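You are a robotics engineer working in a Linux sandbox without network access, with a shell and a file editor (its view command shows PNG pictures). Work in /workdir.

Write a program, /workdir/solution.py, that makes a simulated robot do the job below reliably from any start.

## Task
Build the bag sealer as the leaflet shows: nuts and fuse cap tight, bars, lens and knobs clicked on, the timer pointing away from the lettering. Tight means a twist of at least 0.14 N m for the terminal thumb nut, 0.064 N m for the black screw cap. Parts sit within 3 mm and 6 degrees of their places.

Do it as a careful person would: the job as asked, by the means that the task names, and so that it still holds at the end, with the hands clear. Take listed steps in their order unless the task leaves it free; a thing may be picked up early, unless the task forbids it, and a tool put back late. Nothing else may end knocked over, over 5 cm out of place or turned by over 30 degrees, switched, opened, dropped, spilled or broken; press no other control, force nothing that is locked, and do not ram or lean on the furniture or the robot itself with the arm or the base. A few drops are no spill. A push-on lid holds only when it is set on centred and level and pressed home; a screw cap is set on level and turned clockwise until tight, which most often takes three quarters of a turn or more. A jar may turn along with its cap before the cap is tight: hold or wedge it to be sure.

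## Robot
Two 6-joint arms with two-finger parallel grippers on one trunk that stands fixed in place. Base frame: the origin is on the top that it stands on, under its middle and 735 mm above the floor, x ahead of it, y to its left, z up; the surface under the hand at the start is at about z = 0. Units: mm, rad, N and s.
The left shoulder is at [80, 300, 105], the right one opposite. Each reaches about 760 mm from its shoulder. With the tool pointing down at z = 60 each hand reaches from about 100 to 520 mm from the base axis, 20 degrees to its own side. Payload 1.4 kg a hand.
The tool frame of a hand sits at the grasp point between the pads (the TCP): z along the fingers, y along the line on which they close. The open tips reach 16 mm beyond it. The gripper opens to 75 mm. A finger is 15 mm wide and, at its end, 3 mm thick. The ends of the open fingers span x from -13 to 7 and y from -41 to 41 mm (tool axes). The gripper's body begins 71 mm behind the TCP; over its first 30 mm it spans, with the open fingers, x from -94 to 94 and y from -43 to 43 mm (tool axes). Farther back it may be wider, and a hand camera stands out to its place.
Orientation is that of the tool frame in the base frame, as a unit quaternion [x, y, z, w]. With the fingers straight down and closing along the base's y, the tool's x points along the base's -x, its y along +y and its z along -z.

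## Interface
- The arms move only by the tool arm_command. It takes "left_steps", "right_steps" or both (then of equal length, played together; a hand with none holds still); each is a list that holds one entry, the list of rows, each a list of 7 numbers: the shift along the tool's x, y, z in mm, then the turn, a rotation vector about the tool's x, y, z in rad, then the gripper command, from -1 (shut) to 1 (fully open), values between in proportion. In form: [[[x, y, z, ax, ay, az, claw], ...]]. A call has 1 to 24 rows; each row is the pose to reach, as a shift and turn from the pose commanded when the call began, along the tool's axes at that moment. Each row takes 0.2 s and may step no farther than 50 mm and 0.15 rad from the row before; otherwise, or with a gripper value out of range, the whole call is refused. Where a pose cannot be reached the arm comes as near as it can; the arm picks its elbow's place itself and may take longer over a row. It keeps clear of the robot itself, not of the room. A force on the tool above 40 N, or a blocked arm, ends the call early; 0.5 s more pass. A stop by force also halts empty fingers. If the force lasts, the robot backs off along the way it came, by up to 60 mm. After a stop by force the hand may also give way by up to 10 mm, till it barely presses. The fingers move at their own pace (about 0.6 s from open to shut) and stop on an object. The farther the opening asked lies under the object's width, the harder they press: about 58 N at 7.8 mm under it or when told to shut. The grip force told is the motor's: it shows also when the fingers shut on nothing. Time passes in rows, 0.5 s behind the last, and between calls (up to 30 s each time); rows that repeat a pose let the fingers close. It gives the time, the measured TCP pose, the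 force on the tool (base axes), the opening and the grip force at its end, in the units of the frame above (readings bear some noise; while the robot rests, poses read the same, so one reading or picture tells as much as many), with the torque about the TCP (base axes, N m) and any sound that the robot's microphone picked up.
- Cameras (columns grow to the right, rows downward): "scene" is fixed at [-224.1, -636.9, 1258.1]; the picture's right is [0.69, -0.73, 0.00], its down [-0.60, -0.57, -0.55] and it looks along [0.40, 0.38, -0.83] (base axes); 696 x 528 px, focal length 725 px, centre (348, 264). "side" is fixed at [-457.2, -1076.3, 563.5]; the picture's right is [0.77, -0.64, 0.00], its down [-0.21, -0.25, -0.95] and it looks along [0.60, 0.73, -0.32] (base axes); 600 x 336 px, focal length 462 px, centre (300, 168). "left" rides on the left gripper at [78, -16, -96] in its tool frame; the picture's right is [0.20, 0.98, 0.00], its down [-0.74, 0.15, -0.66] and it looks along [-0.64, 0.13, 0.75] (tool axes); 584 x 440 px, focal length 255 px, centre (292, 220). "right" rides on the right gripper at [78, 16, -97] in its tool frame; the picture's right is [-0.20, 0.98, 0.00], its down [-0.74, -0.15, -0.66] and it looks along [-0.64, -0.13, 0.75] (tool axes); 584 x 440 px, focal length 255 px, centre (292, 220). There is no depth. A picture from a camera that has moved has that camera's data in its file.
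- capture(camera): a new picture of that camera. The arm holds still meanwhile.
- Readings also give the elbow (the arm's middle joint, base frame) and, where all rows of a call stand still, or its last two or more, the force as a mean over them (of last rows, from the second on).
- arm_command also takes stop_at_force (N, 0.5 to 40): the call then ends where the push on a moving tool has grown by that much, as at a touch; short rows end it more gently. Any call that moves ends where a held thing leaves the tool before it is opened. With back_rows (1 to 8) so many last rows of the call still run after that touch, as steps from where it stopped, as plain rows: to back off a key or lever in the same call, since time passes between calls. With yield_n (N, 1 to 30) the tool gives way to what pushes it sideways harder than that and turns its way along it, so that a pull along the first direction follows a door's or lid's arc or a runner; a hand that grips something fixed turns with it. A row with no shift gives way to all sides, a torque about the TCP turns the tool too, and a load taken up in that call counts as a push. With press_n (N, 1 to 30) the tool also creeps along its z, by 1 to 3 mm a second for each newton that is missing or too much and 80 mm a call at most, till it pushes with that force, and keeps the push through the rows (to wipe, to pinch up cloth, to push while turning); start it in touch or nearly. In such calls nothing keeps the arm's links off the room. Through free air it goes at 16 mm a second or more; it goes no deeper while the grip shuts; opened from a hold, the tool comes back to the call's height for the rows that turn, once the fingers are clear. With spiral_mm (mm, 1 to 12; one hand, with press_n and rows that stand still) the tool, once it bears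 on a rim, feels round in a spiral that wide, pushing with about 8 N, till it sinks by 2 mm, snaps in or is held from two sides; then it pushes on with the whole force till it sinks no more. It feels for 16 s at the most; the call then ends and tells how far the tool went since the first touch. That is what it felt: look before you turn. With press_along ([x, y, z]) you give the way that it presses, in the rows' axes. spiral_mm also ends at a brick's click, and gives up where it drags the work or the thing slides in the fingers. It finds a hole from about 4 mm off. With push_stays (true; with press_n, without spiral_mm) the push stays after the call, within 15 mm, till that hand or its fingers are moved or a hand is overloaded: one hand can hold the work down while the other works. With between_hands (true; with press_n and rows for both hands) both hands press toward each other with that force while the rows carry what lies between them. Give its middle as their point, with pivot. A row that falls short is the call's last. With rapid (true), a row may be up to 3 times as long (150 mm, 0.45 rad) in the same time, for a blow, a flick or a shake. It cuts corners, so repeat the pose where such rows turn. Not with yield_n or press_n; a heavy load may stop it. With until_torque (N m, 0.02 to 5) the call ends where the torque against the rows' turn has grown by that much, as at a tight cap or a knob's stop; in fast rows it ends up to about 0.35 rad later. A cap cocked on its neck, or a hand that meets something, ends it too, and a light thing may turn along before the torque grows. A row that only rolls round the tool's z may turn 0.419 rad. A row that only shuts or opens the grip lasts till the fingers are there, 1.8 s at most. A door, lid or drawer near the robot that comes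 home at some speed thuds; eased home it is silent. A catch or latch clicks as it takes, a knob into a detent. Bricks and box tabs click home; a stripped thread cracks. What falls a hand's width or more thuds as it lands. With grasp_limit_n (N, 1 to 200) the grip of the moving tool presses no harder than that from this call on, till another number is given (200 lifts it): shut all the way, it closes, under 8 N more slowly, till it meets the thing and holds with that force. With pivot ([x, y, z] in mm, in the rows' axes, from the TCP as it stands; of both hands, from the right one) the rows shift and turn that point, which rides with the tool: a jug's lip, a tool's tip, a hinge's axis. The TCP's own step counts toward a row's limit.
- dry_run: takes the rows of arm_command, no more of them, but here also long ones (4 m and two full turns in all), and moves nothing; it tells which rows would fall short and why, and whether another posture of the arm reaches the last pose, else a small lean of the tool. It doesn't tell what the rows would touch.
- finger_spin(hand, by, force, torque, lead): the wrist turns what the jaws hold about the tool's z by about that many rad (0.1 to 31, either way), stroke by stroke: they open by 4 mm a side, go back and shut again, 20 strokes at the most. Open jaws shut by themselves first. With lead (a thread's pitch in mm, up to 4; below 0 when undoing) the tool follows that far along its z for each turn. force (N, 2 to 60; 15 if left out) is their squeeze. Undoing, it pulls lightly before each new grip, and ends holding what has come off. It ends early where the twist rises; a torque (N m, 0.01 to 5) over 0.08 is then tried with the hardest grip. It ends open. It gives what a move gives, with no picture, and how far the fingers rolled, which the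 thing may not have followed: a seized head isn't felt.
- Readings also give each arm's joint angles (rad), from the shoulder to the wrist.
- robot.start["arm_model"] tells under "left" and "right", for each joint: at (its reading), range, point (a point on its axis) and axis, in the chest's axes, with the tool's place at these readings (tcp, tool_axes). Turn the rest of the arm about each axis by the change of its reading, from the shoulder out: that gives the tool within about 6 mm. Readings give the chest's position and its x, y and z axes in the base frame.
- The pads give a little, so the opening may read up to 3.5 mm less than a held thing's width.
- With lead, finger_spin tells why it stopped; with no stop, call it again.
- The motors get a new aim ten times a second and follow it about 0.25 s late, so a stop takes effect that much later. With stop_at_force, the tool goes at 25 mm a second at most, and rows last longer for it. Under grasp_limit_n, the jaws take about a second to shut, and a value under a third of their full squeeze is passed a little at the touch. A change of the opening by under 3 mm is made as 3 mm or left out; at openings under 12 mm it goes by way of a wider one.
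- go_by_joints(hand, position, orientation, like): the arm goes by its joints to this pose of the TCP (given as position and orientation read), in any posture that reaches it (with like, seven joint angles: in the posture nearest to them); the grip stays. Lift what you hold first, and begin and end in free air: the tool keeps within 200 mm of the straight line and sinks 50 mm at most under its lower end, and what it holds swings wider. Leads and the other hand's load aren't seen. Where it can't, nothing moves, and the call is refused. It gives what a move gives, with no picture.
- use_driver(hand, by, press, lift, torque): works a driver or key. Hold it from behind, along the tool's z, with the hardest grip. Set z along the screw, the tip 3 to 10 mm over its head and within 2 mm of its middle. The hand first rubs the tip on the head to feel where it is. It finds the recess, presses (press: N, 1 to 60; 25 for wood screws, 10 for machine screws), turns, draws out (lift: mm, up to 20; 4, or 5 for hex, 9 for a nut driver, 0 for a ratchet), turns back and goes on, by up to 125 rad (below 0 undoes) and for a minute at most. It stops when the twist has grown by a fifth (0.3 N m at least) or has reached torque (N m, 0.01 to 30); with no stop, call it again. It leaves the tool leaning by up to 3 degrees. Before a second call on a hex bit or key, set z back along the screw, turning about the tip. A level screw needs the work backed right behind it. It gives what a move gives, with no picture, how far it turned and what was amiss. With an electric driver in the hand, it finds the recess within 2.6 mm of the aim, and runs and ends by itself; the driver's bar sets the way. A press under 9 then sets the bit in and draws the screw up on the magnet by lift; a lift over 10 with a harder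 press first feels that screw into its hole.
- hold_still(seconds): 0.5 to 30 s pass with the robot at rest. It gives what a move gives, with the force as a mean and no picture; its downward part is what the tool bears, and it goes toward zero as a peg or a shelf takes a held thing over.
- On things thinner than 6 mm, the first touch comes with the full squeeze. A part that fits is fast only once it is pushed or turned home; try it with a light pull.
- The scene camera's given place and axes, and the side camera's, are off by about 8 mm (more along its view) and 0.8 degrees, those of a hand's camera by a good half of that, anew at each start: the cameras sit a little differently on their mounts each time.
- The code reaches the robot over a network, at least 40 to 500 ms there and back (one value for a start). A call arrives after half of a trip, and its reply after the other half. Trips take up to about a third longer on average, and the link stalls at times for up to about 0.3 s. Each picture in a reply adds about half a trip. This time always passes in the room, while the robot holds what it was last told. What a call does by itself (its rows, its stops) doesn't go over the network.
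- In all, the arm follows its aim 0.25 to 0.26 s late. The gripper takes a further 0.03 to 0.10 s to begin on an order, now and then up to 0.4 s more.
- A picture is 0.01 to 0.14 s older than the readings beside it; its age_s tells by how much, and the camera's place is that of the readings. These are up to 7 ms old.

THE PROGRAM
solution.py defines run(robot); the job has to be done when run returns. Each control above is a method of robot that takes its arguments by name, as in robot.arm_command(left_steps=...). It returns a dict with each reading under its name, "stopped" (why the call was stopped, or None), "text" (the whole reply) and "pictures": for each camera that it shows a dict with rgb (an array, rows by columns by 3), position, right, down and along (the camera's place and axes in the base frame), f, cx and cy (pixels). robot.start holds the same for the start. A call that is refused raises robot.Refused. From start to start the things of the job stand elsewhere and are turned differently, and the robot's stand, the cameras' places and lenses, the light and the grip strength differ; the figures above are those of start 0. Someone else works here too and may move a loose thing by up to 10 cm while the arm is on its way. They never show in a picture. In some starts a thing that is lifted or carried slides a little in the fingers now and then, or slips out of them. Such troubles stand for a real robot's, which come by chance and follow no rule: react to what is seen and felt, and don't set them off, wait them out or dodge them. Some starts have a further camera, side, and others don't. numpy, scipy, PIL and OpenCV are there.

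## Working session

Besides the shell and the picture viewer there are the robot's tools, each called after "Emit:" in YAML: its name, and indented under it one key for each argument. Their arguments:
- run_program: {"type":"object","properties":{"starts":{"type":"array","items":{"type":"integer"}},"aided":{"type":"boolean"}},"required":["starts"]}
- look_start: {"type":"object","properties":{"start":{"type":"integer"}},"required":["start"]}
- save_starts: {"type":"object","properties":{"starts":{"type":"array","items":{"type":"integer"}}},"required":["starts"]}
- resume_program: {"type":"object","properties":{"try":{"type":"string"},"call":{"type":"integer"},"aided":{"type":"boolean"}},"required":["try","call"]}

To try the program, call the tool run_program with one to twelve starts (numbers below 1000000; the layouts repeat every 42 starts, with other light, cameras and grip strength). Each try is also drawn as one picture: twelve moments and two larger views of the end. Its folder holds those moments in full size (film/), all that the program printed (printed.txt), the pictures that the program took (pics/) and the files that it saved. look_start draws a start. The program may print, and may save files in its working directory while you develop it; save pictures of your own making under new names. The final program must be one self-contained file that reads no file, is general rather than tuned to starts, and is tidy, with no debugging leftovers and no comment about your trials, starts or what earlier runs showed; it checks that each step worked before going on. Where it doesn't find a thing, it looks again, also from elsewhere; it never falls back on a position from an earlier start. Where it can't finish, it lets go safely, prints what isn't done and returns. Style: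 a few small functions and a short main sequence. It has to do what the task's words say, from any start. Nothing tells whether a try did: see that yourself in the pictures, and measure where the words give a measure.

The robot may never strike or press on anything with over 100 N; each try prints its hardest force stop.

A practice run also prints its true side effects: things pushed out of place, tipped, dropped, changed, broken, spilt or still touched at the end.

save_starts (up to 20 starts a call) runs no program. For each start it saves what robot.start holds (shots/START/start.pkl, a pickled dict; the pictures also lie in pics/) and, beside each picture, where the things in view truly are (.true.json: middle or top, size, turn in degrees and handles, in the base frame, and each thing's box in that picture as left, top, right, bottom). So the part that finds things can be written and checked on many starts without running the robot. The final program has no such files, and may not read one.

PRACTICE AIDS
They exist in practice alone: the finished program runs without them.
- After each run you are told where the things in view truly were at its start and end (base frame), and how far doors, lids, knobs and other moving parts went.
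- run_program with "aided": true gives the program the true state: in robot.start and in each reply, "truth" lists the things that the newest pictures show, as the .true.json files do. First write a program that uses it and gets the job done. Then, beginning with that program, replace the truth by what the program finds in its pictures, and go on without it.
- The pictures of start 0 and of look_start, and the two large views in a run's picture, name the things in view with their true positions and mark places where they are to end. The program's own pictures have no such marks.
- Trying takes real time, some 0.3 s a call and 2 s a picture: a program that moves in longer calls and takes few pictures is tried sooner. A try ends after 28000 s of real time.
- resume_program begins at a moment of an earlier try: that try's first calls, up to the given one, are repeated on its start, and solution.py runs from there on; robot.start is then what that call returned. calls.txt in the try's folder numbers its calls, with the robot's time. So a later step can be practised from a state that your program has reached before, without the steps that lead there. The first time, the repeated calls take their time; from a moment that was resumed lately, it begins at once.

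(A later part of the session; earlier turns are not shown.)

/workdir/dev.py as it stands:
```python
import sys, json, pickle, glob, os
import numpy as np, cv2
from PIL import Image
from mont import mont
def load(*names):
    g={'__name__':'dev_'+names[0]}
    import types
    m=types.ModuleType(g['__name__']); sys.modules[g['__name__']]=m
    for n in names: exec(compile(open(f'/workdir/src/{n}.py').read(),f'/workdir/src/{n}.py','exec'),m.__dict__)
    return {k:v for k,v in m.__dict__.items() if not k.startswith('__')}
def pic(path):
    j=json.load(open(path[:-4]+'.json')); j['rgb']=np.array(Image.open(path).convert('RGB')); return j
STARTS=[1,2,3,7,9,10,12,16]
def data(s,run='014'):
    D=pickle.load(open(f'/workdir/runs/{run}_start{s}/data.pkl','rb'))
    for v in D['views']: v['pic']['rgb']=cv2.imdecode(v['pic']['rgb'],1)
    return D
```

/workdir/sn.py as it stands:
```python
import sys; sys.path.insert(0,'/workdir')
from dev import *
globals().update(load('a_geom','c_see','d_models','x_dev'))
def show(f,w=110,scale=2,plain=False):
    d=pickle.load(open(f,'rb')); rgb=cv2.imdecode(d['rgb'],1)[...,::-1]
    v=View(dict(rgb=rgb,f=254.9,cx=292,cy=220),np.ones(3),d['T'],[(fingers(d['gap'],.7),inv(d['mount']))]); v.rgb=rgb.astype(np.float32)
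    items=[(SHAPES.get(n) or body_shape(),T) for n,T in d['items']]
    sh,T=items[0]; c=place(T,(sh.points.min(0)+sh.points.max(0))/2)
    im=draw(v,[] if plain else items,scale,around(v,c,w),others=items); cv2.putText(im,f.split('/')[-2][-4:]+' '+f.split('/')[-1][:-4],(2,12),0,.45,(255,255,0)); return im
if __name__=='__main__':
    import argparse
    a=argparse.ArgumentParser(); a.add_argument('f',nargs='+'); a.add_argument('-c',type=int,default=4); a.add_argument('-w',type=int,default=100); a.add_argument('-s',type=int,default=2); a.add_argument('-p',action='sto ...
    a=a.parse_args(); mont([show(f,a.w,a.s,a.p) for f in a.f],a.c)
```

```bash
cd /workdir; cut -c1-420 runs/031_start20/log.txt | head -64
```

```text
[[-258.3  301.9]
 [-153.6  205.9]
 [   3.5  305.4]
 [-153.6  153.6]
 [   3.5  310.7]
 [-205.9  205.9]]
1 [-33.7  12.3 186.8 118.8 166.3 195.8] max turn 1.86 ['every row is in reach', 'every row is in reach', 'every row is in reach']
2 [ -25.2   43.6  172.5  121.2   68.3 -186.6] max turn 2.03 ['every row is in reach', 'every row is in reach', 'every row is in reach']
3 [ -39.3  -20.9  227.   106.6  162.5 -181.5] max turn 1.87 ['every row is in reach', 'every row is in reach', 'every row is in reach']
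4 [ -72.3   32.7  182.1  118.8   73.5 -183. ] max turn 1.59 ['every row is in reach', 'every row is in reach', 'every row is in reach']
5 [ -96.9    9.1  203.   128.    73.6 -191.4] max turn 1.43 ['every row is in reach', 'every row is in reach', 'every row is in reach']
6 [  -9.5   11.5  201.9   85.2  197.2 -195.2] max turn 2.30 ['every row is in reach', 'every row is in reach', 'every row is in reach']
7 [ 69.1  43.  174.9 119.8 236.8 189.3] max turn 0.93 ['every row is in reach', 'every row is in reach', 'every row is in reach']
8 [-29.4 -15.2 210.7 125.7 186.9 180.8] max turn 1.66 ['every row is in reach', 'every row is in reach', 'every row is in reach']
9 [ -4.1  34.2 157.6 133.6 206.1 180.8] max turn 1.42 ['every row is in reach', 'every row is in reach', 'every row is in reach']
10 [ 42.9  18.5 199.5 119.4 228.  192. ] max turn 1.12 ['every row is in reach', 'every row is in reach', 'every row is in reach']
11 [-73.  -19.7 241.5  76.4 103.8 187.8] max turn 2.20 ['every row is in reach', 'every row is in reach', 'every row is in reach']
12 [  77.3   39.   155.   117.9  164.7 -186. ] max turn 3.07 ['every row is in reach', 'every row is in reach', 'every row is in reach']
13 [  84.6   30.6  186.5   90.   185.6 -181.8] max turn 3.09 ['every row is in reach', 'every row is in reach', 'every row is in reach']
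14 [-45.   10.6 183.  126.8 183.3 180.8] max turn 1.82 ['every row is in reach', 'every row is in reach', 'every row is in reach']
15 [-114.5  -34.7  260.1   72.6  104.7  188.6] max turn 2.59 ['every row is in reach', 'every row is in reach', 'every row is in reach']
16 [-51.2 -29.2 254.4  78.7 115.3 182. ] max turn 1.94 ['every row is in reach', 'every row is in reach', 'every row is in reach']
17 [  64.1  -18.2  221.1   99.3  190.8 -191.9] max turn 2.98 ['every row is in reach', 'every row is in reach', 'every row is in reach']
18 [ -10.8   -9.9  207.9  121.2  141.9 -188.7] max turn 2.21 ['every row is in reach', 'every row is in reach', 'every row is in reach']
19 [ -86.5   11.   191.3  132.9   84.5 -188.2] max turn 1.48 ['every row is in reach', 'every row is in reach', 'every row is in reach']
20 [  81.6   37.   154.3  140.3  110.9 -194.6] max turn 3.16 ['left hand would fall shor', 'left hand would fall shor', 'every row is in reach']
     left hand would fall short: row 7 (row 7: joint 4, 6 at its end (1 is at the shoulder); short by 30.0 mm and 2.269 rad; another posture of the arm reaches the last pose)
21 [-58.8 -27.9 249.8  82.5 120.4 183.7] max turn 2.02 ['every row is in reach', 'every row is in reach', 'every row is in reach']
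22 [ -27.8   52.8  133.6  138.8  117.1 -184.8] max turn 1.99 ['every row is in reach', 'every row is in reach', 'every row is in reach']
23 [  12.7  -20.2  262.4   50.1  218.  -194.1] max turn 2.49 ['every row is in reach', 'every row is in reach', 'every row is in reach']
24 [ -64.9   47.6  145.1  139.3   69.8 -180.3] max turn 1.64 ['every row is in reach', 'every row is in reach', 'every row is in reach']
25 [ 15.9  22.1 203.4  70.5  93.6 187.3] max turn 1.44 ['every row is in reach', 'every row is in reach', 'every row is in reach']
26 [-22.2 -18.  244.2  68.8 102.2 192.8] max turn 1.78 ['every row is in reach', 'every row is in reach', 'every row is in reach']
27 [   6.3   54.9  151.5  135.5   76.3 -194.6] max turn 2.38 ['every row is in reach', 'every row is in reach', 'every row is in reach']
28 [ 58.3  65.1 130.8 130.3 197.5 186.9] max turn 0.86 ['every row is in reach', 'every row is in reach', 'every row is in reach']
29 [-45.6   6.8 207.3 100.8 160.3 180.2] max turn 1.82 ['every row is in reach', 'every row is in reach', 'every row is in reach']
30 [  71.    53.2  136.7  120.2  169.2 -189.7] max turn 3.04 ['every row is in reach', 'every row is in reach', 'every row is in reach']
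31 [  4.7  36.2 168.6 133.2 221.8 195.5] max turn 1.47 ['every row is in reach', 'every row is in reach', 'every row is in reach']
32 [-12.3  37.9 175.9  97.2 143.8 180.8] max turn 1.52 ['every row is in reach', 'every row is in reach', 'every row is in reach']
33 [ -32.5   33.5  182.6  107.6  121.3 -183.8] max turn 1.94 ['every row is in reach', 'every row is in reach', 'every row is in reach']
34 [  78.2   30.7  181.5   92.9  189.6 -184.7] max turn 3.05 ['every row is in reach', 'every row is in reach', 'every row is in reach']
35 [ 62.   31.4 167.9 128.  191.4 194.5] max turn 0.89 ['every row is in reach', 'every row is in reach', 'every row is in reach']
36 [100.8  42.8 155.2 135.1 247.9 181. ] max turn 0.81 ['every row is in reach', 'every row is in reach', 'every row is in reach']
37 [ 43.8  11.8 190.6 121.4 188.5 187.5] max turn 1.00 ['every row is in reach', 'every row is in reach', 'every row is in reach']
38 [ 37.2 -10.7 225.5 127.2 236.6 195. ] max turn 1.21 ['every row is in reach', 'every row is in reach', 'every row is in reach']
39 [  10.5   54.7  157.   117.2   93.3 -181.4] max turn 2.33 ['every row is in reach', 'every row is in reach', 'every row is in reach']
40 [ 75.1  74.  117.  132.4 185.6 189.2] max turn 0.71 ['every row is in reach', 'every row is in reach', 'every row is in reach']
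41 [  62.8    2.3  232.1   67.3  207.9 -182.3] max turn 2.87 ['every row is in reach', 'every row is in reach', 'every row is in reach']
42 [  75.3    9.4  230.6   59.4  201.8 -190.2] max turn 3.06 ['every row is in reach', 'every row is in reach', 'every row is in reach']
43 [ 60.3  80.  101.8 135.1 164.9 192. ] max turn 0.88 ['every row is in reach', 'every row is in reach', 'every row is in reach']
44 [-44.2   7.4 191.6 118.7 166.3 193.6] max turn 1.94 ['every row is in reach', 'every row is in reach', 'every row is in reach']
45 [  32.3  -20.4  246.6   73.9  212.7 -183.2] max turn 2.59 ['every row is in reach', 'every row is in reach', 'every row is in reach']
46 [ 101.2   41.8  182.3   74.4  219.6 -183.3] max turn 3.22 ['left hand would fall shor', 'left hand would fall shor', 'every row is in reach']
47 [ -51.5   15.7  179.7  132.9  102.3 -183.8] max turn 1.75 ['every row is in reach', 'every row is in reach', 'every row is in reach']
48 [-11.9  28.5 194.2  80.7 125.3 190.2] max turn 1.63 ['every row is in reach', 'every row is in reach', 'every row is in reach']
49 [-38.   36.2 179.2  96.6 151.4 193.2] max turn 1.88 ['every row is in reach', 'every row is in reach', 'every row is in reach']
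50 [-14.7   2.9 190.6 130.6 185.6 191. ] max turn 1.61 ['every row is in reach', 'every row is in reach', 'every row is in reach']
51 [  94.1   10.1  219.5   72.3  206.7 -182.2] max turn 3.17 ['left hand would fall shor', 'left hand would fall shor', 'every row is in reach']
52 [ -52.7   33.6  159.8  138.5  104.8 -191.7] max turn 1.81 ['every row is in reach', 'every row is in reach', 'every row is in reach']
53 [  69.7   26.3  172.3  135.4   95.8 -190.8] max turn 2.98 ['every row is in reach', 'every row is in reach', 'every row is in reach']
54 [  1.4  -5.2 207.  109.3 146.5 185.2] max turn 1.42 ['every row is in reach', 'every row is in reach', 'every row is in reach']
55 [  94.5    9.   208.8   98.3  151.8 -192.7] max turn 3.31 ['left hand would fall shor', 'left hand would fall shor', 'every row is in reach']
56 [ 70.   29.8 187.9 122.3 229.1 195.2] max turn 0.93 ['every row is in reach', 'every row is in reach', 'every row is in reach']
57 [-121.5  -55.8  269.9   77.1   78.7  189.1] max turn 2.64 ['every row is in reach', 'every row is in reach', 'every row is in reach']
```

```bash
cd /workdir; awk '/^== cap/{f=1} /^== lever/{f=0} f' runs/030_start25/log.txt | grep -E "^plan|dry|TRUE|>>|TROUBLE" | grep -v "joint [46]" | awk '!/^plan/{print prev; prev=""; print; next} {prev=$0}' | grep . | cut -c1-150 | head -40; echo; awk '/^== pin/{f=1} /^== knob/{f=0} f' runs/030_start29/log.txt | grep -B14 -A3 "TROUBLE" | cut -c1-260
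```

```text
plan cap right take 2.7 on 5.0 direct 7.6 spots 173 contact [ 0  0 20] tilt 60.0 inset 11
    dry False every row is in reach
    dry False every row is in reach
    dry False every row is in reach
plan cap right take 2.2 on 11.0 direct 23.1 spots 173 contact [ 0  0 20] tilt 90.0 inset 7
    dry True right hand would fall short: row 3, 4, 5, 6, 7, 8, 9 (row 3: the arm would meet the robot's body; short by 11.
plan cap right take 2.1 on 11.1 direct 23.1 spots 173 contact [ 0  0 20] tilt 97.5 inset 7
    dry True right hand would fall short: row 3, 4, 5, 6, 7, 8, 9 (row 3: the arm would meet the robot's body; short by 10.
plan cap right take 2.4 on 11.3 direct 23.1 spots 173 contact [ 0  0 20] tilt 82.5 inset 11
    dry True right hand would fall short: row 3, 4, 5, 6, 7, 8, 9 (row 3: the arm would meet the robot's body; short by 12.
plan cap right take 1.1 on 13.9 direct 23.1 spots 173 contact [ 0  0 20] tilt -82.5 inset 11
    dry False every row is in reach
    dry True right hand would fall short: row 3, 4, 5, 6, 7, 8, 9 (row 3: the arm would meet the robot's body; short by 11.
plan cap right take 4.6 on 11.4 direct 23.1 spots 173 contact [ 0  0 20] tilt 75.0 inset 11
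    dry True right hand would fall short: row 3, 4, 5, 6, 7, 8, 9 (row 3: the arm would meet the robot's body; short by 14.
plan cap right take 4.8 on 11.3 direct 23.1 spots 173 contact [ 0  0 20] tilt 90.0 inset 11
    dry True right hand would fall short: row 3, 4, 5, 6, 7, 8, 9 (row 3: the arm would meet the robot's body; short by 10.
plan cap right take 4.8 on 11.4 direct 23.1 spots 173 contact [ 0  0 20] tilt 97.5 inset 11
    dry True right hand would fall short: row 3, 4, 5, 6, 7, 8, 9 (row 3: the arm would meet the robot's body; short by 9.0
plan cap right take 5.0 on 11.3 direct 23.1 spots 173 contact [ 0  0 20] tilt 82.5 inset 11
    dry True right hand would fall short: row 3, 4, 5, 6, 7, 8, 9 (row 3: the arm would meet the robot's body; short by 11.
plan cap right take 0.8 on 16.3 direct 23.1 spots 173 contact [ 0  0 20] tilt -90.0 inset 7
    dry False every row is in reach
    dry False every row is in reach
  TRUE cap (array([405.2, 141.4, -64.2]), 90, np.float64(-82.0))
plan cap right take 5.0 on 11.9 direct 19.9 spots 173 contact [ 0  0 20] tilt 97.5 inset 11
    dry False every row is in reach
    dry False every row is in reach
  TRUE cap (array([259.2, 129.4, -65.2]), 90, np.float64(10.0))
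plan cap left take 3.4 on 2.9 direct 6.3 spots 0 contact [ 0  0 20] tilt 45.0 inset 11
    dry False every row is in reach
plan cap left take 3.4 on 3.0 direct 6.5 spots 0 contact [ 0  0 20] tilt 45.0 inset 11
    dry False every row is in reach
plan cap left take 3.4 on 5.0 direct 8.5 spots 173 contact [ 0  0 20] tilt 45.0 inset 11
    dry False every row is in reach
plan cap right take 5.1 on 4.7 direct 9.8 spots 173 contact [ 0  0 20] tilt 45.0 inset 11
    dry False every row is in reach
plan cap right take 5.1 on 4.7 direct 9.8 spots 173 contact [ 0  0 20] tilt 45.0 inset 11
    dry False every row is in reach
plan cap left take 3.4 on 6.8 direct 14.1 spots 173 contact [ 0  0 20] tilt 45.0 inset 11

    see h40 [73.3] [-2.  -0.1  3.5  0.6  0.6  0. ] miss [31.3 -0.2 32.4 -0.6  0.6 -0.3]
    settled 0 0.5 [-0.9] extra 
    see h14 [73.3 70.2] [-2.7  0.3  4.1  0.9  1.2 -0. ] miss [10.  -0.4 11.6 -0.7  0.6 -0.4]
    settled 0 0.6 [-0.7] extra 
    see h0 [73.2 70.4 65.2] [-3.1  0.4  3.8  1.   1.4  0. ] miss [ 0.4 -0.6  1.1 -0.3  0.1 -0.2]
  gap 16.3 width 17.4 53.8
      >> left hand out of reach, approached as far as the arm can: row 3 (row 3: the arm would meet the robot's body; short by 6.0 mm and 0.0 rad) []
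      >> left hand out of reach, approached as far as the arm can: row 1 (row 1: the arm would meet the robot's body; short by 6.0 mm and 0.017 rad) []
    measure 0.45 [-0.8 -0.3  1.2  0.2  1.7  0.1]
    SLID 0.58 [-1.6 -0.1  3.5  0.1  8.5  0. ]
    locate 0.66 [ 0.5  0.4 -0.6  0.4 -0.2 -0.3]
    measure 0.72 [-0.6 -0.   0.3  0.1  0.7  0. ]
      >> left hand out of reach, approached as far as the arm can: row 3 (row 3: the arm would meet the robot's body; short by 4.0 mm and 0.0 rad) []
      >> left hand out of reach, approached as far as the arm can: row 4 (row 4: the arm would meet the robot's body; short by 5.0 mm and 0.0 rad) []
TROUBLE the left arm was stopped: out of reach
    measure 0.71 [-0.5 -0.1  0.2 -0.1  0.5 -0. ]
body 0.54 [262.  72.] -102
calibrated 0.31888924341196323
```

```bash
cd /workdir; awk '/^== lever/{f=1} f' runs/030_start27/log.txt | grep -v "joint [46]" | grep -v "dry False" | awk '/^plan/{p=$0; next} {if(p!=""){print p; p=""}; print}' | cut -c1-200 | head -60
```

```text
== lever t 2173.8 cpu 331
plan lever left take 0.3 on 9.9 direct 10.5 spots 23 contact [60.   0.   3.5] tilt 0.0 inset 7
    see h40 [70.] [-2.3 -2.3  3.1  0.1  0.6  0. ] miss [ 3.4 -2.5 37.1 -0.   0.8 -0.3]
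    settled 4 0.4 [0.1 0.1] extra 
    see h14 [70.2 72.8] [-2.5 -2.9  3.3  0.3  0.7  0.1] miss [-0.3 -0.8 13.7  0.   0.   0.1]
    settled 5 1.0 [0.3 0.3] extra 
    see h0 [70.2 73.6 73.6] [-2.7 -3.3  3.   0.3  0.7  0.1] miss [-0.5 -0.8  0.   0.  -0.2  0.1]
  gap 25.8 width 25.4 49.9
    measure 0.74 [ 0.1 -0.1  0.1 -0.3  0.2  0.1]
    measure 0.70 [-0.1 -0.1  0.6 -0.2  0.2  0.1]
  TRUE lever (array([-244.5,   89.5, -100.8]), 0, np.float64(178.0))
plan lever right take 0.4 on 6.1 direct inf spots 23 contact [60.   0.   3.5] tilt -15.0 inset 7
    see h40 [72.8] [-0.1 -0.6 -0.8 -0.  -0.3 -0. ] miss [10.2  0.6 39.6  0.2  0.1  0.3]
    settled 0 0.7 [-0.9 -0.9] extra 
    see h14 [72.  75.2] [-0.1 -0.4 -0.4  0.1 -0.2 -0.2] miss [ 3.1 -0.3 14.4  0.4 -0.2  0.2]
    settled 0 1.0 [-1.1 -1.1] extra 
    see h0 [73.4 75.6 77. ] [ 0.2  0.4 -0.3  0.1 -0.2 -0.4] miss [-0.4 -0.4  1.1  0.3 -0.3  0.3]
  gap 25.5 width 25.4 50.4
    measure 0.77 [ 0.4 -0.1 -0.   0.1 -0.2  0.2]
    measure 0.48 [ 1.6 -0.5  1.5  0.1  0.3  2.1]
    SLID 0.55 [ 3.1 -0.  -0.8  0.  -6.5  0. ]
    SLID 0.60 [ 1.3 -0.1 -0.3  0.2 -5.8  0.2]
      >> heard: thud ['heard']
      >> heard: thud ['heard']
  TRUE lever (array([-524.3,   42.3, -839.8]), 90, np.float64(86.0))
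plan lever right take 3.3 on 3.8 direct 7.1 spots 23 contact [60.   0.   3.5] tilt -7.5 inset 7
    see h40 [7.4] [-1.6  1.1  6.  -0.6  3.1  1.3] miss [ 6.7  2.3 36.6  0.4  2.8 -1.3]
TROUBLE the lever is not where it was
body 0.53 [256. 118.] -87
calibrated 0.4675787476595807
tray 0.96 [392. 460.] -81
tray 0.94 [ 380. -208.] -99
calibrated 0.699605162815385
leaflet 0.78 [512. 102.] [513.7 101.2]
    still pin 0.71
    still knob 0.07
    lever 0.17 4 0.17 [ 269.9 -247.7   29.1] 3
    lever 0.09 4 0.09 [ 287.9 -218.8   33.8] 9
    lever 0.08 3 0.08 [ 309.5 -182.6   31.2] 1
    lever 0.15 4 0.15 [ 273.3 -282.8   12. ] 7
    lever 0.09 3 0.09 [ 505.3 -171.4   16.7] 10
    lever 0.07 4 0.07 [ 556.3 -241.4   23. ] 4
    lever 0.07 5 0.07 [ 539.5 -204.4   19.6] 3
    lever 0.08 4 0.08 [ 557.7 -273.1   26.9] 3
    lever 0.06 3 0.06 [ 371.4 -428.3   24.5] 3
    lever 0.17 8 0.17 [ 269.9 -247.7   29.1] 3
    lever 0.11 8 0.11 [ 280.6 -220.9   38.9] 7
    lever 0.09 8 0.09 [ 307.3 -186.6   39.8] 5
    lever 0.15 8 0.15 [ 273.3 -282.8   12. ] 7
    lever 0.07 12 0.07 [ 553.5 -241.2   19.8] 3
    lever 0.07 10 0.07 [ 539.5 -204.4   19.6] 3
    lever 0.08 8 0.08 [ 557.7 -273.1   26.7] 3
    lever 0.06 6 0.06 [ 370.8 -428.4   27.3] 3
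    lever 0.09 6 0.09 [ 557.9 -302.1   20.1] 9
    lever 0.18 3 0.18 [241.  103.9 109.9] 16
    knob 0.68 13 0.68 [ 414.5 -287.1   21.3] 0
      down pin True 0.1 2.0  0.71 0.71
      down knob True 0.1 1.7  0.69 0.69
RES lever NOT FOUND [[434.0, 107.0, 31.0], [433.0, 108.0, 47.0], [169.0, -155.0, 17.0], [168.0, -157.0, 39.0], [421.0, -371.0, 36.0], [226.0, -433.0, -722.0]]
RES pin [ 256.2 -318.5    8.8] [-5.8 -1.5 -0.2] tilt 90/0 True
```

View /workdir/runs/030_start27/film.png

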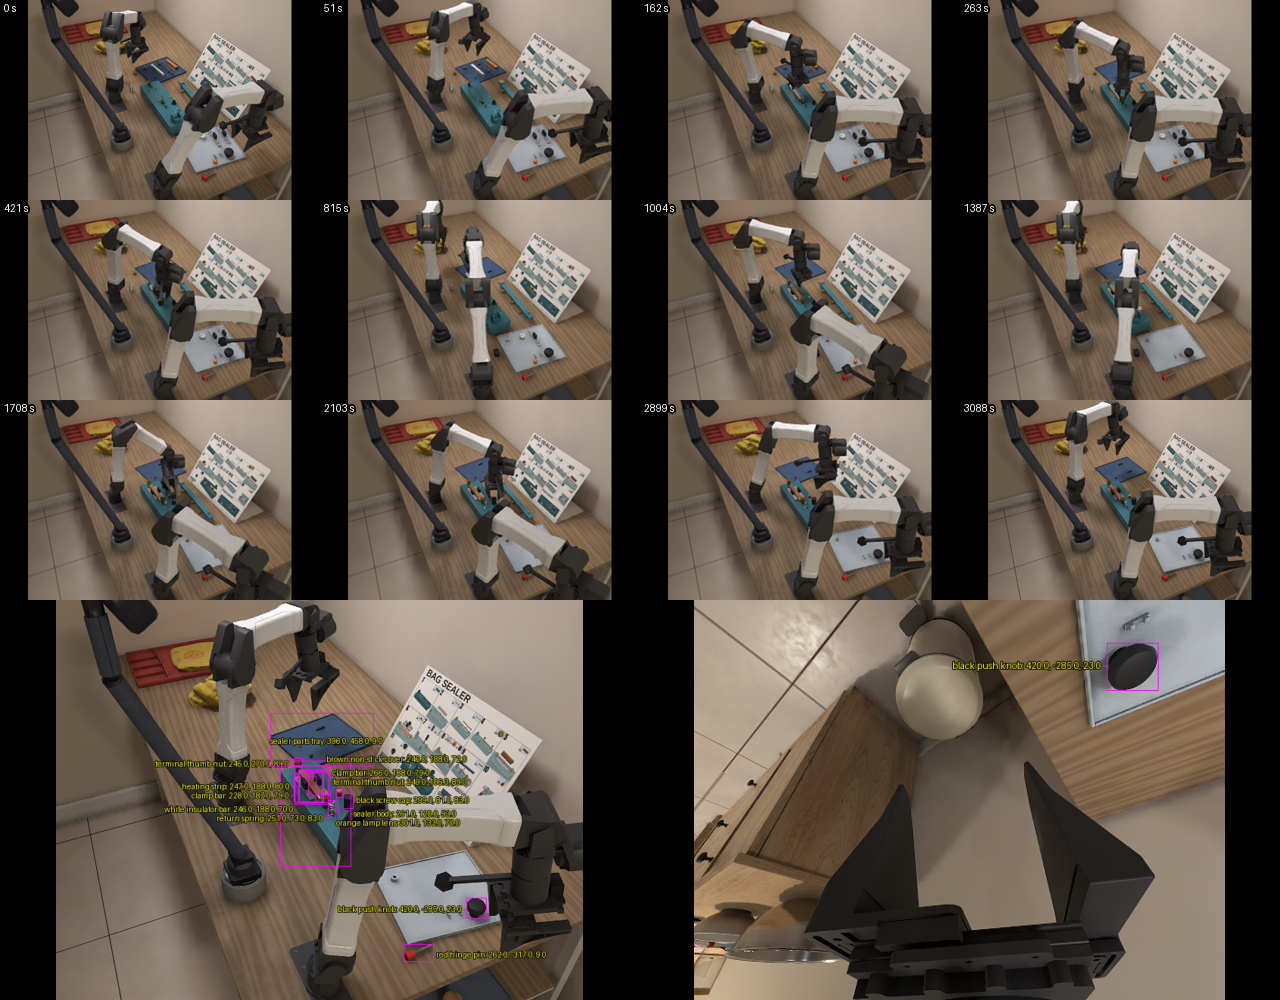

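```bash
cd /workdir; ls runs/030_start27/*lever*; python3 sn.py $(ls runs/030_start27/*m_lever*) -w 220 -s 1 -c 4
```

```text
runs/030_start27/s178_p_lever.pkl
runs/030_start27/s179_p_lever.pkl
runs/030_start27/s180_p_lever.pkl
runs/030_start27/s181_m_lever.pkl
runs/030_start27/s182_m_lever.pkl
runs/030_start27/s183_p_lever.pkl
runs/030_start27/s184_p_lever.pkl
runs/030_start27/s185_p_lever.pkl
runs/030_start27/s186_m_lever.pkl
runs/030_start27/s187_m_lever.pkl
runs/030_start27/s188_p_lever.pkl
```

View /workdir/tmp/m.png

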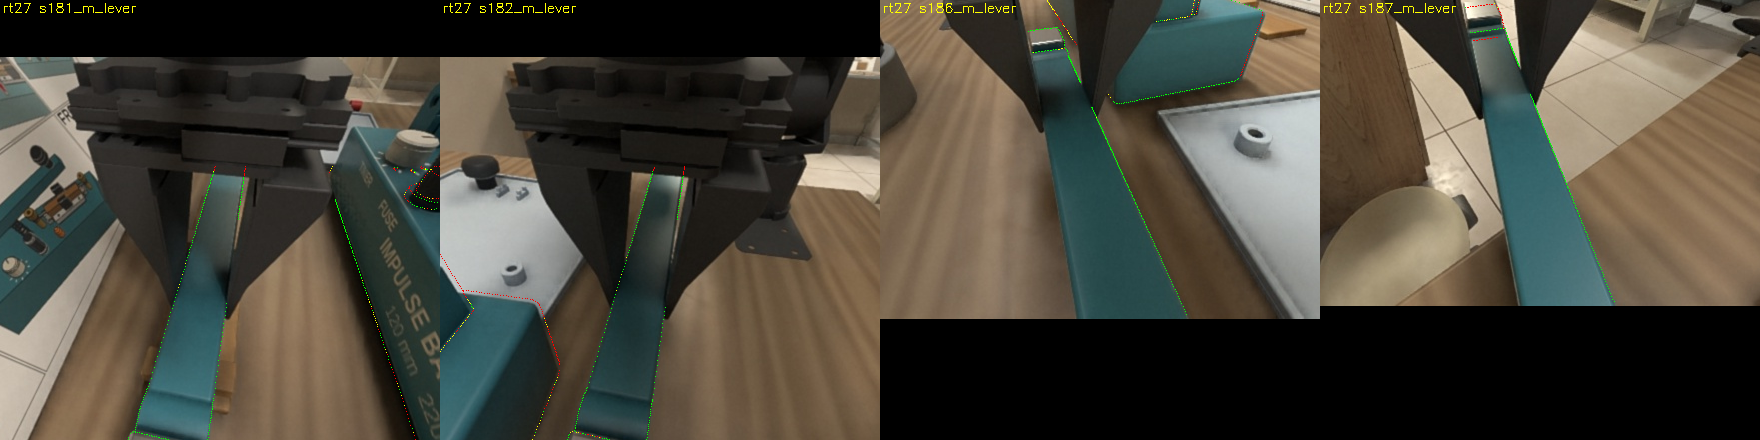

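```bash
cd /workdir; cat pk.sh; ./pk.sh 030 27 cap | head -50
```

```text
#!/bin/bash
# pk.sh run start part : pecks of a part
awk -v p="$3" '/^==/{on=($2==p)} on && /^plan|lined|looked|TRUE|TROUBLE|SLID|bedded/' runs/$1_start$2/log.txt | sed -E 's/array|np.float64//g; s/ +/ /g; s/\[ /[/g; s/-0\. /0 /g; s/\. / /g; s/ F \[.*//; s/ TRUE [a-z]+/ T/; s/[()]//g; s/ take.*contact//' | awk '/lined|^plan|TROUBLE/{printf "\n"} {printf "%s |",$0} END{print ""}' | cut -c1-${4:-200}

plan cap right [0 0 20] tilt 90.0 inset 7 | T [-241 , 12.8, -65.1], 89, -1.0 |
plan cap left [0 0 20] tilt 52.5 inset 11 |
 lined [0.1 -0.2 30.4] tilt 0.9 | looked [0.6 -0.4 14.3] tilt 0.5 | T [0.7, 0.3, 12.9], 1, 120.0 |
 lined [0.3 0.2 34 ] tilt 0.5 | looked [-0.3 -0.7 15.7] tilt 1.1 | T [-0.3, 0.4, 13.9], 1, 120.0 |
 lined [-0.3 -0.2 30.4] tilt 1.7 | looked [0.4 -0.1 14.6] tilt 0.6 | T [0.7, 0.3, 13.9], 1, 120.0 |
 lined [0.2 -0.1 32.3] tilt 1.2 | looked [-0.8 -1.1 15.8] tilt 0.6 | T [-1.3, -0.6, 14.9], 1, 120.0 |
 lined [0 -0.2 32.1] tilt 1.6 | looked [1.2 -1.8 15.5] tilt 0.8 | T [0.6, -1.6, 14.9], 1, 120.0 |
 lined [-0.5 0.2 32.1] tilt 1.1 | looked [0 -1.8 15.1] tilt 0.8 | T [-0.3, -0.6, 13.9], 1, 120.0 |
 lined [-0.2 -0.3 33.4] tilt 1.6 | looked [0.4 -0.2 14.8] tilt 0.5 | T [0.7, 0.3, 13.9], 1, 120.0 |
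 lined [-0.5 -0.2 32.4] tilt 1.1 | looked [1.6 0 14.8] tilt 0.4 | T [1.7, 0.3, 13.9], 1, 120.0 |
TROUBLE the cap does not go in |
plan cap right [0 0 20] tilt -90.0 inset 7 |
plan cap left [0 0 20] tilt 52.5 inset 11 |
 lined [-0.2 0.2 32.7] tilt 1.0 | looked [-0.1 -1 10.7] tilt 0.5 | T [0.7, -0.7, 9.9], 0, 118.0 | T [-0.3, 0.4, 3.9], 0, 119.0 | T [-0.3, 0.4, 3.9], 0, 119.0 | T [-0.3, 0.4, 0.9], 0, 119.0 |
```

```bash
cd /workdir; awk '/^== lever/{f=1} f' runs/030_start28/log.txt | grep -E "^==|lined|entered|looked|TRUE|rocked|bed|TROUBLE|SLID|push|wiggled|slid|>>" | cut -c1-130 | head -90
```

```text
== lever t 2304.4 cpu 470
  lined [ 0.  -0.1 29.9] tilt 0.5 yaw 0.1 F [-0.5 -0.1 -0.2] gap 25.6
  entered [-2.6  0.1 21.2] tilt 1.3 yaw 0.5 F [-0.9 -1.1 -0.8] gap 25.6
  slid [-4.  -0.3 10.6] tilt 1.3 yaw 0.5 F [ 0.1  1.9 -0.4] gap 25.6
  looked [-2.9 -0.6 10.7] tilt 1.0 yaw 0.2 F [ 0.1  1.9 -0.4] gap 25.6
  TRUE lever (array([-4.1,  0.3,  8.2]), 9, np.float64(0.0))
  over bed [1.4 0.5 6.3] tilt 0.7 yaw -0.4 F [ 0.5  1.4 -1.2] gap 25.6
  entered bed [1.1 0.1 2.2] tilt 0.6 yaw -0.2 F [-0.3 -3.8  1.9] gap 25.6
  TRUE lever (array([ 0.3, -0.6,  1.2]), 9, np.float64(-1.0))
  rocked [ 1.8 -0.   1.3] tilt 1.2 yaw -0.3 F [2.6 1.  3.4] gap 25.6
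  TRUE lever (array([ 0.3, -0.6,  3.2]), 11, np.float64(-1.0))
  rocked [1.3 0.1 1.4] tilt 0.5 yaw 0.2 F [-2.2 -1.7  1.2] gap 25.6
  TRUE lever (array([0. , 0.4, 1.2]), 10, np.float64(0.0))
  rocked [ 1.1 -0.   1.5] tilt 0.5 yaw 0.3 F [-0.3 -0.8  3.9] gap 25.6
  TRUE lever (array([0. , 0.4, 1.2]), 10, np.float64(0.0))
  bedded [0.3 0.5 1.4] tilt 0.7 yaw 0.3 F [ 0.4 -0.   0.9] gap 25.6
  TRUE lever (array([0. , 0.4, 1.2]), 10, np.float64(0.0))
  TRUE lever (array([0. , 0.4, 1.2]), 10, np.float64(0.0))
  TRUE lever (array([0. , 0.4, 1.2]), 10, np.float64(0.0))
== pin t 2371.9 cpu 478
  lined [-3.7 -1.8 50.1] tilt 0.5  F [ 1.   3.7 -0.9] gap 16.6
  entered [-5.  -4.1 45.3] tilt 0.2  F [1.2 5.2 0.8] gap 16.6
  slid [-1.3 -3.4 45.1] tilt 0.9  F [1.1 4.5 1.1] gap 16.6
  wiggled [-7.  -6.  44.3] tilt 0.9  F [0.7 5.3 2. ] gap 16.6
  slid [-6.6 -5.6 45.1] tilt 1.1  F [-0.7  1.1  1.5] gap 16.6
  wiggled [-10.2  -6.   42.8] tilt 1.4  F [2.4 8.4 7.7] gap 16.6
  slid [-7.4 -6.4 45. ] tilt 1.3  F [-1.5 -4.3  1.9] gap 16.6
  looked [-7.4 -6.1 46.3] tilt 2.2  F [-1.5 -4.3  1.9] gap 16.6
  TRUE pin (array([  3.2, -45.7,  -9. ]), 19, np.float64(1.0))
  lined [-6.7 -5.5 52. ] tilt 0.8  F [ 0.5  6.7 -0.5] gap 16.6
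  entered [-6.8 -6.6 45.2] tilt 0.2  F [0.  3.  0.2] gap 16.6
  slid [-5.4 -6.8 45.2] tilt 0.9  F [ 0.2  5.8 -0.4] gap 16.6
  wiggled [-10.1  -9.6  44. ] tilt 1.1  F [0.7 2.5 3.7] gap 16.6
  slid [-9.1 -8.7 45. ] tilt 0.7  F [-1.9 -4.7  0.6] gap 16.6
  wiggled [-12.   -9.1  42.7] tilt 0.9  F [0.4 4.8 6.3] gap 16.6
  slid [-8.4 -7.7 45.2] tilt 1.1  F [-0.2  1.1  1.4] gap 16.6
  looked [-9.1 -8.4 46.7] tilt 1.2  F [-0.2  1.1  1.4] gap 16.6
  TRUE pin (array([  5.1, -45.2, -12. ]), 18, np.float64(1.0))
  lined [-5.5 -3.6 47.9] tilt 1.1  F [-0.2 -2.2 -0.7] gap 16.6
  entered [-5.2 -4.1 45.2] tilt 1.2  F [-0.2  3.3  0.3] gap 16.6
  slid [-6.  -4.8 44.7] tilt 0.6  F [0.6 1.6 1.1] gap 16.6
  wiggled [-12.6 -10.2  43.9] tilt 0.8  F [0.3 3.8 3.4] gap 16.6
  slid [-8.3 -8.  45. ] tilt 0.8  F [-0.7 -0.5  1.7] gap 16.6
  wiggled [-12.2  -8.7  42.7] tilt 0.6  F [1.1 5.4 6.8] gap 16.6
  slid [-8.8 -8.  44.8] tilt 1.2  F [-0.9 -0.8  1.6] gap 16.6
  looked [-8.9 -7.1 46.6] tilt 2.0  F [-0.9 -0.8  1.6] gap 16.6
  TRUE pin (array([  4.8, -48. , -11. ]), 17, np.float64(2.0))
  lined [-5.  -3.9 51.1] tilt 0.5  F [ 1.5  4.8 -1. ] gap 16.6
  entered [-5.9 -5.6 46.2] tilt 0.0  F [2.3 4.8 0.3] gap 16.6
  slid [-5.7 -5.2 44.5] tilt 0.4  F [0.8 4.  0.4] gap 16.6
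  wiggled [-11.6  -9.1  44.2] tilt 0.7  F [0.9 5.9 2.7] gap 16.6
  slid [-11.3  -8.8  44.8] tilt 0.5  F [-1.5  0.2 -0.3] gap 16.6
  wiggled [-15.3  -9.2  42.7] tilt 0.6  F [1.  5.2 6.3] gap 16.6
  slid [-10.8  -9.5  44.7] tilt 1.1  F [-1.5 -2.2  0.6] gap 16.6
  looked [-12.3  -9.7  46.7] tilt 1.0  F [-1.5 -2.2  0.6] gap 16.6
  TRUE pin (array([  5.8, -47.7, -15. ]), 16, np.float64(1.0))
  lined [-8.8 -6.2 54.2] tilt 1.1  F [ 0.1  7.1 -0.8] gap 16.6
  entered [-8.5 -7.9 44.2] tilt 0.4  F [0.9 6.6 0.7] gap 16.6
  slid [-8.6 -8.7 44.5] tilt 0.6  F [1.3 1.7 0.9] gap 16.6
  wiggled [-13.  -10.3  43.5] tilt 0.7  F [0.3 2.6 4.1] gap 16.6
  slid [-6.2 -8.1 44.4] tilt 0.6  F [ 0.1 -1.6  1.9] gap 16.6
  wiggled [-9.6 -8.3 42.5] tilt 0.9  F [1.  3.5 7.3] gap 16.6
  slid [-7.8 -8.  44.4] tilt 1.0  F [-1.1 -7.5  1. ] gap 16.6
  looked [-7.3 -7.5 46.4] tilt 1.5  F [-1.1 -7.5  1. ] gap 16.6
  TRUE pin (array([  5.8, -47.7, -10. ]), 16, np.float64(1.0))
  lined [-7.3 -5.5 52.8] tilt 0.8  F [ 1.4  5.8 -0.7] gap 16.6
  entered [-7.1 -5.9 45.5] tilt 0.2  F [0.3 2.9 0.9] gap 16.6
  slid [-7.8 -7.6 44.9] tilt 0.5  F [-0.5  1.6  0.3] gap 16.6
  wiggled [-13.1 -10.2  43.9] tilt 0.7  F [-0.1  3.   3.1] gap 16.6
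  slid [-10.6  -8.8  44.8] tilt 0.6  F [-0.1  1.2  2.5] gap 16.6
  wiggled [-14.5 -10.2  42.8] tilt 0.6  F [1.7 4.  6.7] gap 16.6
  slid [-9.9 -9.  44.7] tilt 1.0  F [-2.  -1.2  0.8] gap 16.6
  looked [-9.7 -9.9 46.6] tilt 0.7  F [-2.  -1.2  0.8] gap 16.6
  TRUE pin (array([  7.7, -47.2, -12. ]), 15, np.float64(1.0))
  lined [-6.6 -4.2 51.2] tilt 0.7  F [-0.2  1.7 -1. ] gap 16.6
  entered [-6.5 -5.5 45. ] tilt 0.2  F [0.8 6.2 0.7] gap 16.6
  slid [-7.6 -6.6 45.1] tilt 0.5  F [0.4 6.6 1. ] gap 16.6
  wiggled [-12.8  -8.5  44.4] tilt 0.8  F [0.6 5.  3. ] gap 16.6
  slid [-10.7  -8.7  45.2] tilt 0.9  F [-1.7 -0.4  0.1] gap 16.6
  wiggled [-15.6  -9.7  43. ] tilt 0.8  F [1.2 6.8 7. ] gap 16.6
  slid [-8.8 -7.8 45.2] tilt 0.9  F [-0.6  1.8  1.5] gap 16.6
  looked [-8.9 -6.8 46.4] tilt 0.8  F [-0.6  1.8  1.5] gap 16.6
  TRUE pin (array([  4.6, -47.1, -11. ]), 15, np.float64(1.0))
  lined [-8.7 -6.1 51.5] tilt 0.6  F [ 0.   6.  -0.8] gap 16.6
  entered [-9.7 -7.6 46.8] tilt 0.0  F [-0.2  3.1  0.1] gap 16.6
  slid [-2.6 -5.6 44.7] tilt 0.3  F [0.9 3.6 1. ] gap 16.6
  slid [-5.2 -6.5 43.8] tilt 0.6  F [0.3 1.9 0.7] gap 16.6
  wiggled [-12.3  -9.3  43.1] tilt 0.9  F [0.6 6.9 2.2] gap 16.6
  slid [-8.5 -8.  44. ] tilt 0.7  F [-1.5 -1.2  0.9] gap 16.6
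  wiggled [-13.8  -8.6  41.7] tilt 0.6  F [1.2 5.5 5.8] gap 16.6
```

```bash
cd /workdir; awk '/^== pin/{f=1} f' runs/030_start28/log.txt | sed -n '2,46p' | cut -c1-200; awk '/^== cap/{f=1} f' runs/030_start27/log.txt | grep -E "lined|entered|slid|wiggled|TRUE|push" | sed -n '2,20p;66,80p' | cut -c1-130; grep "TRUE fuse" runs/030_start27/log.txt
```

```text
plan pin right take 4.6 on 3.7 direct 8.2 spots 155 contact [ 0  0 11] tilt 67.5 inset 13
    dry False every row is in reach
    dry False every row is in reach
    dry False every row is in reach
    see h40 [62.7] [ 1.7 -0.9  0.7  0.6 -0.5  0. ] miss [17.2  7.3 36.1 -0.7  0.   0.1]
    settled 1 0.7 [0.9] extra 
    see h14 [63.3 59.1] [ 0.9 -1.   0.7  0.5 -0.6 -0. ] miss [ 5.3  2.1 12.7 -0.3  0.2  0.2]
    settled 3 0.8 [0.1] extra 
    see h0 [63.3 59.2 55.2] [ 0.4 -1.9  0.8  0.4 -0.9  0. ] miss [ 0.8 -0.5  0.   0.5  0.2  0.4]
  gap 16.2 width 17.4 51.9
    measure 0.72 [-0.2 -0.1  0.2  0.1 -1.4  0. ]
    locate 0.60 0.60 [ 2.7  1.2 -0.4  0.5  0.4  0.2]
    measure 0.64 [ 0.1 -0.  -0.2  0.  -1.6 -0.1]
    locate 0.59 0.57 [-0.4 -0.1 -0.2 -0.4  0.1 -0.1]
    measure 0.49 [ 0.3 -0.  -0.2 -0.7 -0.9 -0.7]
  miss [ 5.9  5.5 -2.2] tilt 0.7 t 2436.2
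    settled 9 8.1 [-0.5] extra [[0, 0, 25, 0, 0, 0], [0, 7, 0, 22, -2, 5], [-2, -24, -10, -13, 4, -4], [-4, -3, -15, 2, -9, -8]]
    locate 0.57 0.49 [-0.3  0.1 -0.1 -0.  -0.2 -0.1]
    measure 0.51 [-0.1  0.1  0.1 -0.7 -1.  -0.8]
  miss [7.  5.7 1.7] tilt 0.8 t 2452.6
    settled 9 7.0 [0.2] extra [[0, 0, 25, 0, 11, -1], [0, 0, 0, 18, 0, 0], [7, -24, -10, -17, 5, -4], [-4, -3, -15, 10, -13, -7]]
    locate 0.59 0.59 [-0.7 -0.2  0.5 -0.1  0.1  0.2]
    measure 0.53 [-0.1  0.   0.2 -0.8 -0.9 -0.9]
  miss [6.4 5.  0.6] tilt 0.4 t 2468.8
    settled 9 8.0 [1.2] extra [[2, 0, 25, 0, 0, 0], [0, 6, 0, 22, 0, 1], [5, -28, -10, -17, 5, -4], [-8, -3, -15, 14, -13, -7]]
    locate 0.57 0.41 [-0.4 -0.  -0.3 -0.   0.   0. ]
    measure 0.51 [-0.2 -0.   0.5 -0.3  1.1 -0.3]
  miss [7.3 6.6 1.3] tilt 2.6 t 2485.2
    settled 9 6.2 [0.5] extra [[3, -4, 25, -8, 3, 0], [-4, 7, 0, 20, -2, 3], [2, -32, -10, -21, 5, -8], [-8, -7, -15, 14, -13, -7]]
    locate 0.62 [ 0.3 -0.   0.1  0.2  0.1  0.1]
    measure 0.51 [-0.2 -0.1  0.1  0.1 -1.7  0.1]
  miss [ 2.7  2.8 -0. ] tilt 2.9 t 2501.5
    settled 9 3.7 [-0.8] extra [[2, -4, 25, -4, 10, -3], [0, 4, 0, 17, -4, 0], [-1, -32, -10, -21, 6, -8], [-8, -9, -15, 24, -13, -8]]
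  lined [-3.7 -1.8 50.1] tilt 0.5  F [ 1.   3.7 -0.9] gap 16.6
  entered [-5.  -4.1 45.3] tilt 0.2  F [1.2 5.2 0.8] gap 16.6
  slid [-1.3 -3.4 45.1] tilt 0.9  F [1.1 4.5 1.1] gap 16.6
  wiggled [-7.  -6.  44.3] tilt 0.9  F [0.7 5.3 2. ] gap 16.6
  slid [-6.6 -5.6 45.1] tilt 1.1  F [-0.7  1.1  1.5] gap 16.6
  wiggled [-10.2  -6.   42.8] tilt 1.4  F [2.4 8.4 7.7] gap 16.6
  slid [-7.4 -6.4 45. ] tilt 1.3  F [-1.5 -4.3  1.9] gap 16.6
    locate 0.57 0.58 [ 1.1 -0.1 -0.2 -0.1 -0.1 -0.2]
    measure 0.51 [ 0.1 -0.  -0.1 -0.7 -2.  -0.8]
  looked [-7.4 -6.1 46.3] tilt 2.2  F [-1.5 -4.3  1.9] gap 16.6
  TRUE pin (array([  3.2, -45.7,  -9. ]), 19, np.float64(1.0))
    locate 0.58 0.57 [-1.4 -0.5  1.   0.1 -0.2  0.1]
  lined [ 0.1 -0.2 30.4] tilt 0.9  F [ 0.4 -0.8 -0.3] gap 21.8
  entered [-1.3  1.5 25.2] tilt 0.3  F [0.8 0.4 1.6] gap 21.8
  slid [ 0.1  0.1 19. ] tilt 0.4  F [0.6 0.2 1. ] gap 21.8
  slid [-0.8  0.9 14.2] tilt 0.6  F [ 0.9 -2.8  1.5] gap 21.8
  slid [ 0.5 -0.  14.8] tilt 0.4  F [ 1.6 -2.   4.1] gap 21.8
  wiggled [-0.2  0.2 13.8] tilt 0.6  F [-0.8 -0.2  6. ] gap 21.8
  slid [-0.4 -0.1 14.4] tilt 0.7  F [-0.  -0.4  6.1] gap 21.8
  wiggled [ 0.7 -0.3 13.9] tilt 0.8  F [-2.1  1.5  4.7] gap 21.8
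  slid [-0.6  0.4 14.4] tilt 0.6  F [-0.1  1.5  3.8] gap 21.8
  TRUE cap (array([ 0.7,  0.3, 12.9]), 1, np.float64(120.0))
  lined [ 0.3  0.2 34. ] tilt 0.5  F [ 0.5 -0.4 -0. ] gap 21.8
  entered [ 0.4  0.2 24.8] tilt 2.2  F [-1.5  1.4  0.8] gap 21.8
  slid [ 0.3  0.5 17.3] tilt 0.9  F [ 0.4 -1.8 -0.7] gap 21.8
  slid [-0.  -0.8 16.3] tilt 0.8  F [-0.8  1.8  2.9] gap 21.8
  wiggled [ 0.4 -0.8 15.6] tilt 0.9  F [-1.1  0.2  6.5] gap 21.8
  slid [-0.1 -0.8 15.9] tilt 0.8  F [-0.7  0.5  5.9] gap 21.8
  wiggled [ 1.  -1.3 15.2] tilt 1.0  F [-0.7 -0.4  6.2] gap 21.8
  slid [ 0.  -0.9 15.8] tilt 0.8  F [-0.3 -0.4  5.2] gap 21.8
  TRUE cap (array([-0.3,  0.4, 13.9]), 1, np.float64(120.0))
  slid [ 0.2 -0.9 14.7] tilt 0.6  F [0.5 0.6 5.6] gap 21.8
  wiggled [ 0.8 -1.2 14.1] tilt 0.8  F [-0.1 -0.6  5.5] gap 21.8
  slid [ 0.3 -1.1 14.6] tilt 0.5  F [0.5 0.6 5.6] gap 21.8
  TRUE cap (array([ 0.7,  0.3, 13.9]), 1, np.float64(120.0))
  lined [-0.5 -0.2 32.4] tilt 1.1  F [ 0.2 -0.7 -0.3] gap 21.8
  entered [-0.5 -0.  25.4] tilt 1.1  F [-0.9  2.5  2.2] gap 21.8
  slid [-0.4  0.1 21.7] tilt 0.4  F [-0.1  0.6  1.5] gap 21.8
  slid [-1.1  1.4 15.1] tilt 0.4  F [ 0.2 -0.3 -0. ] gap 21.8
  slid [-1.1  0.7 15.5] tilt 0.3  F [ 2.3 -0.7  4.8] gap 21.8
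  wiggled [-0.7  1.  14.8] tilt 0.3  F [-0.2 -1.4  3.8] gap 21.8
  slid [-0.1  0.2 15.5] tilt 0.3  F [ 1.3 -0.9  5.6] gap 21.8
  wiggled [ 0.6  0.1 14.9] tilt 0.2  F [-0.1 -1.2  5.3] gap 21.8
  slid [-0.6  0.5 15.6] tilt 0.3  F [-0.3 -0.5  4.8] gap 21.8
  TRUE cap (array([ 1.7,  0.3, 13.9]), 1, np.float64(120.0))
  lined [-0.2  0.2 32.7] tilt 1.0  F [-0.8  1.7  0.2] gap 21.8
  TRUE fuse (array([0.7, 0.3, 5. ]), 1, np.float64(-164.0))
  TRUE fuse (array([0.7, 0.3, 0. ]), 0, np.float64(-164.0))
  TRUE fuse (array([0.7, 0.3, 0. ]), 0, np.float64(-164.0))
```

```bash
cd /workdir; f=$(ls runs/030_start28/*m_pin* | sed -n '1p;3p;6p;8p'); python3 sn.py $f -w 200 -s 1 -c 4
```

```text
(no output)
```

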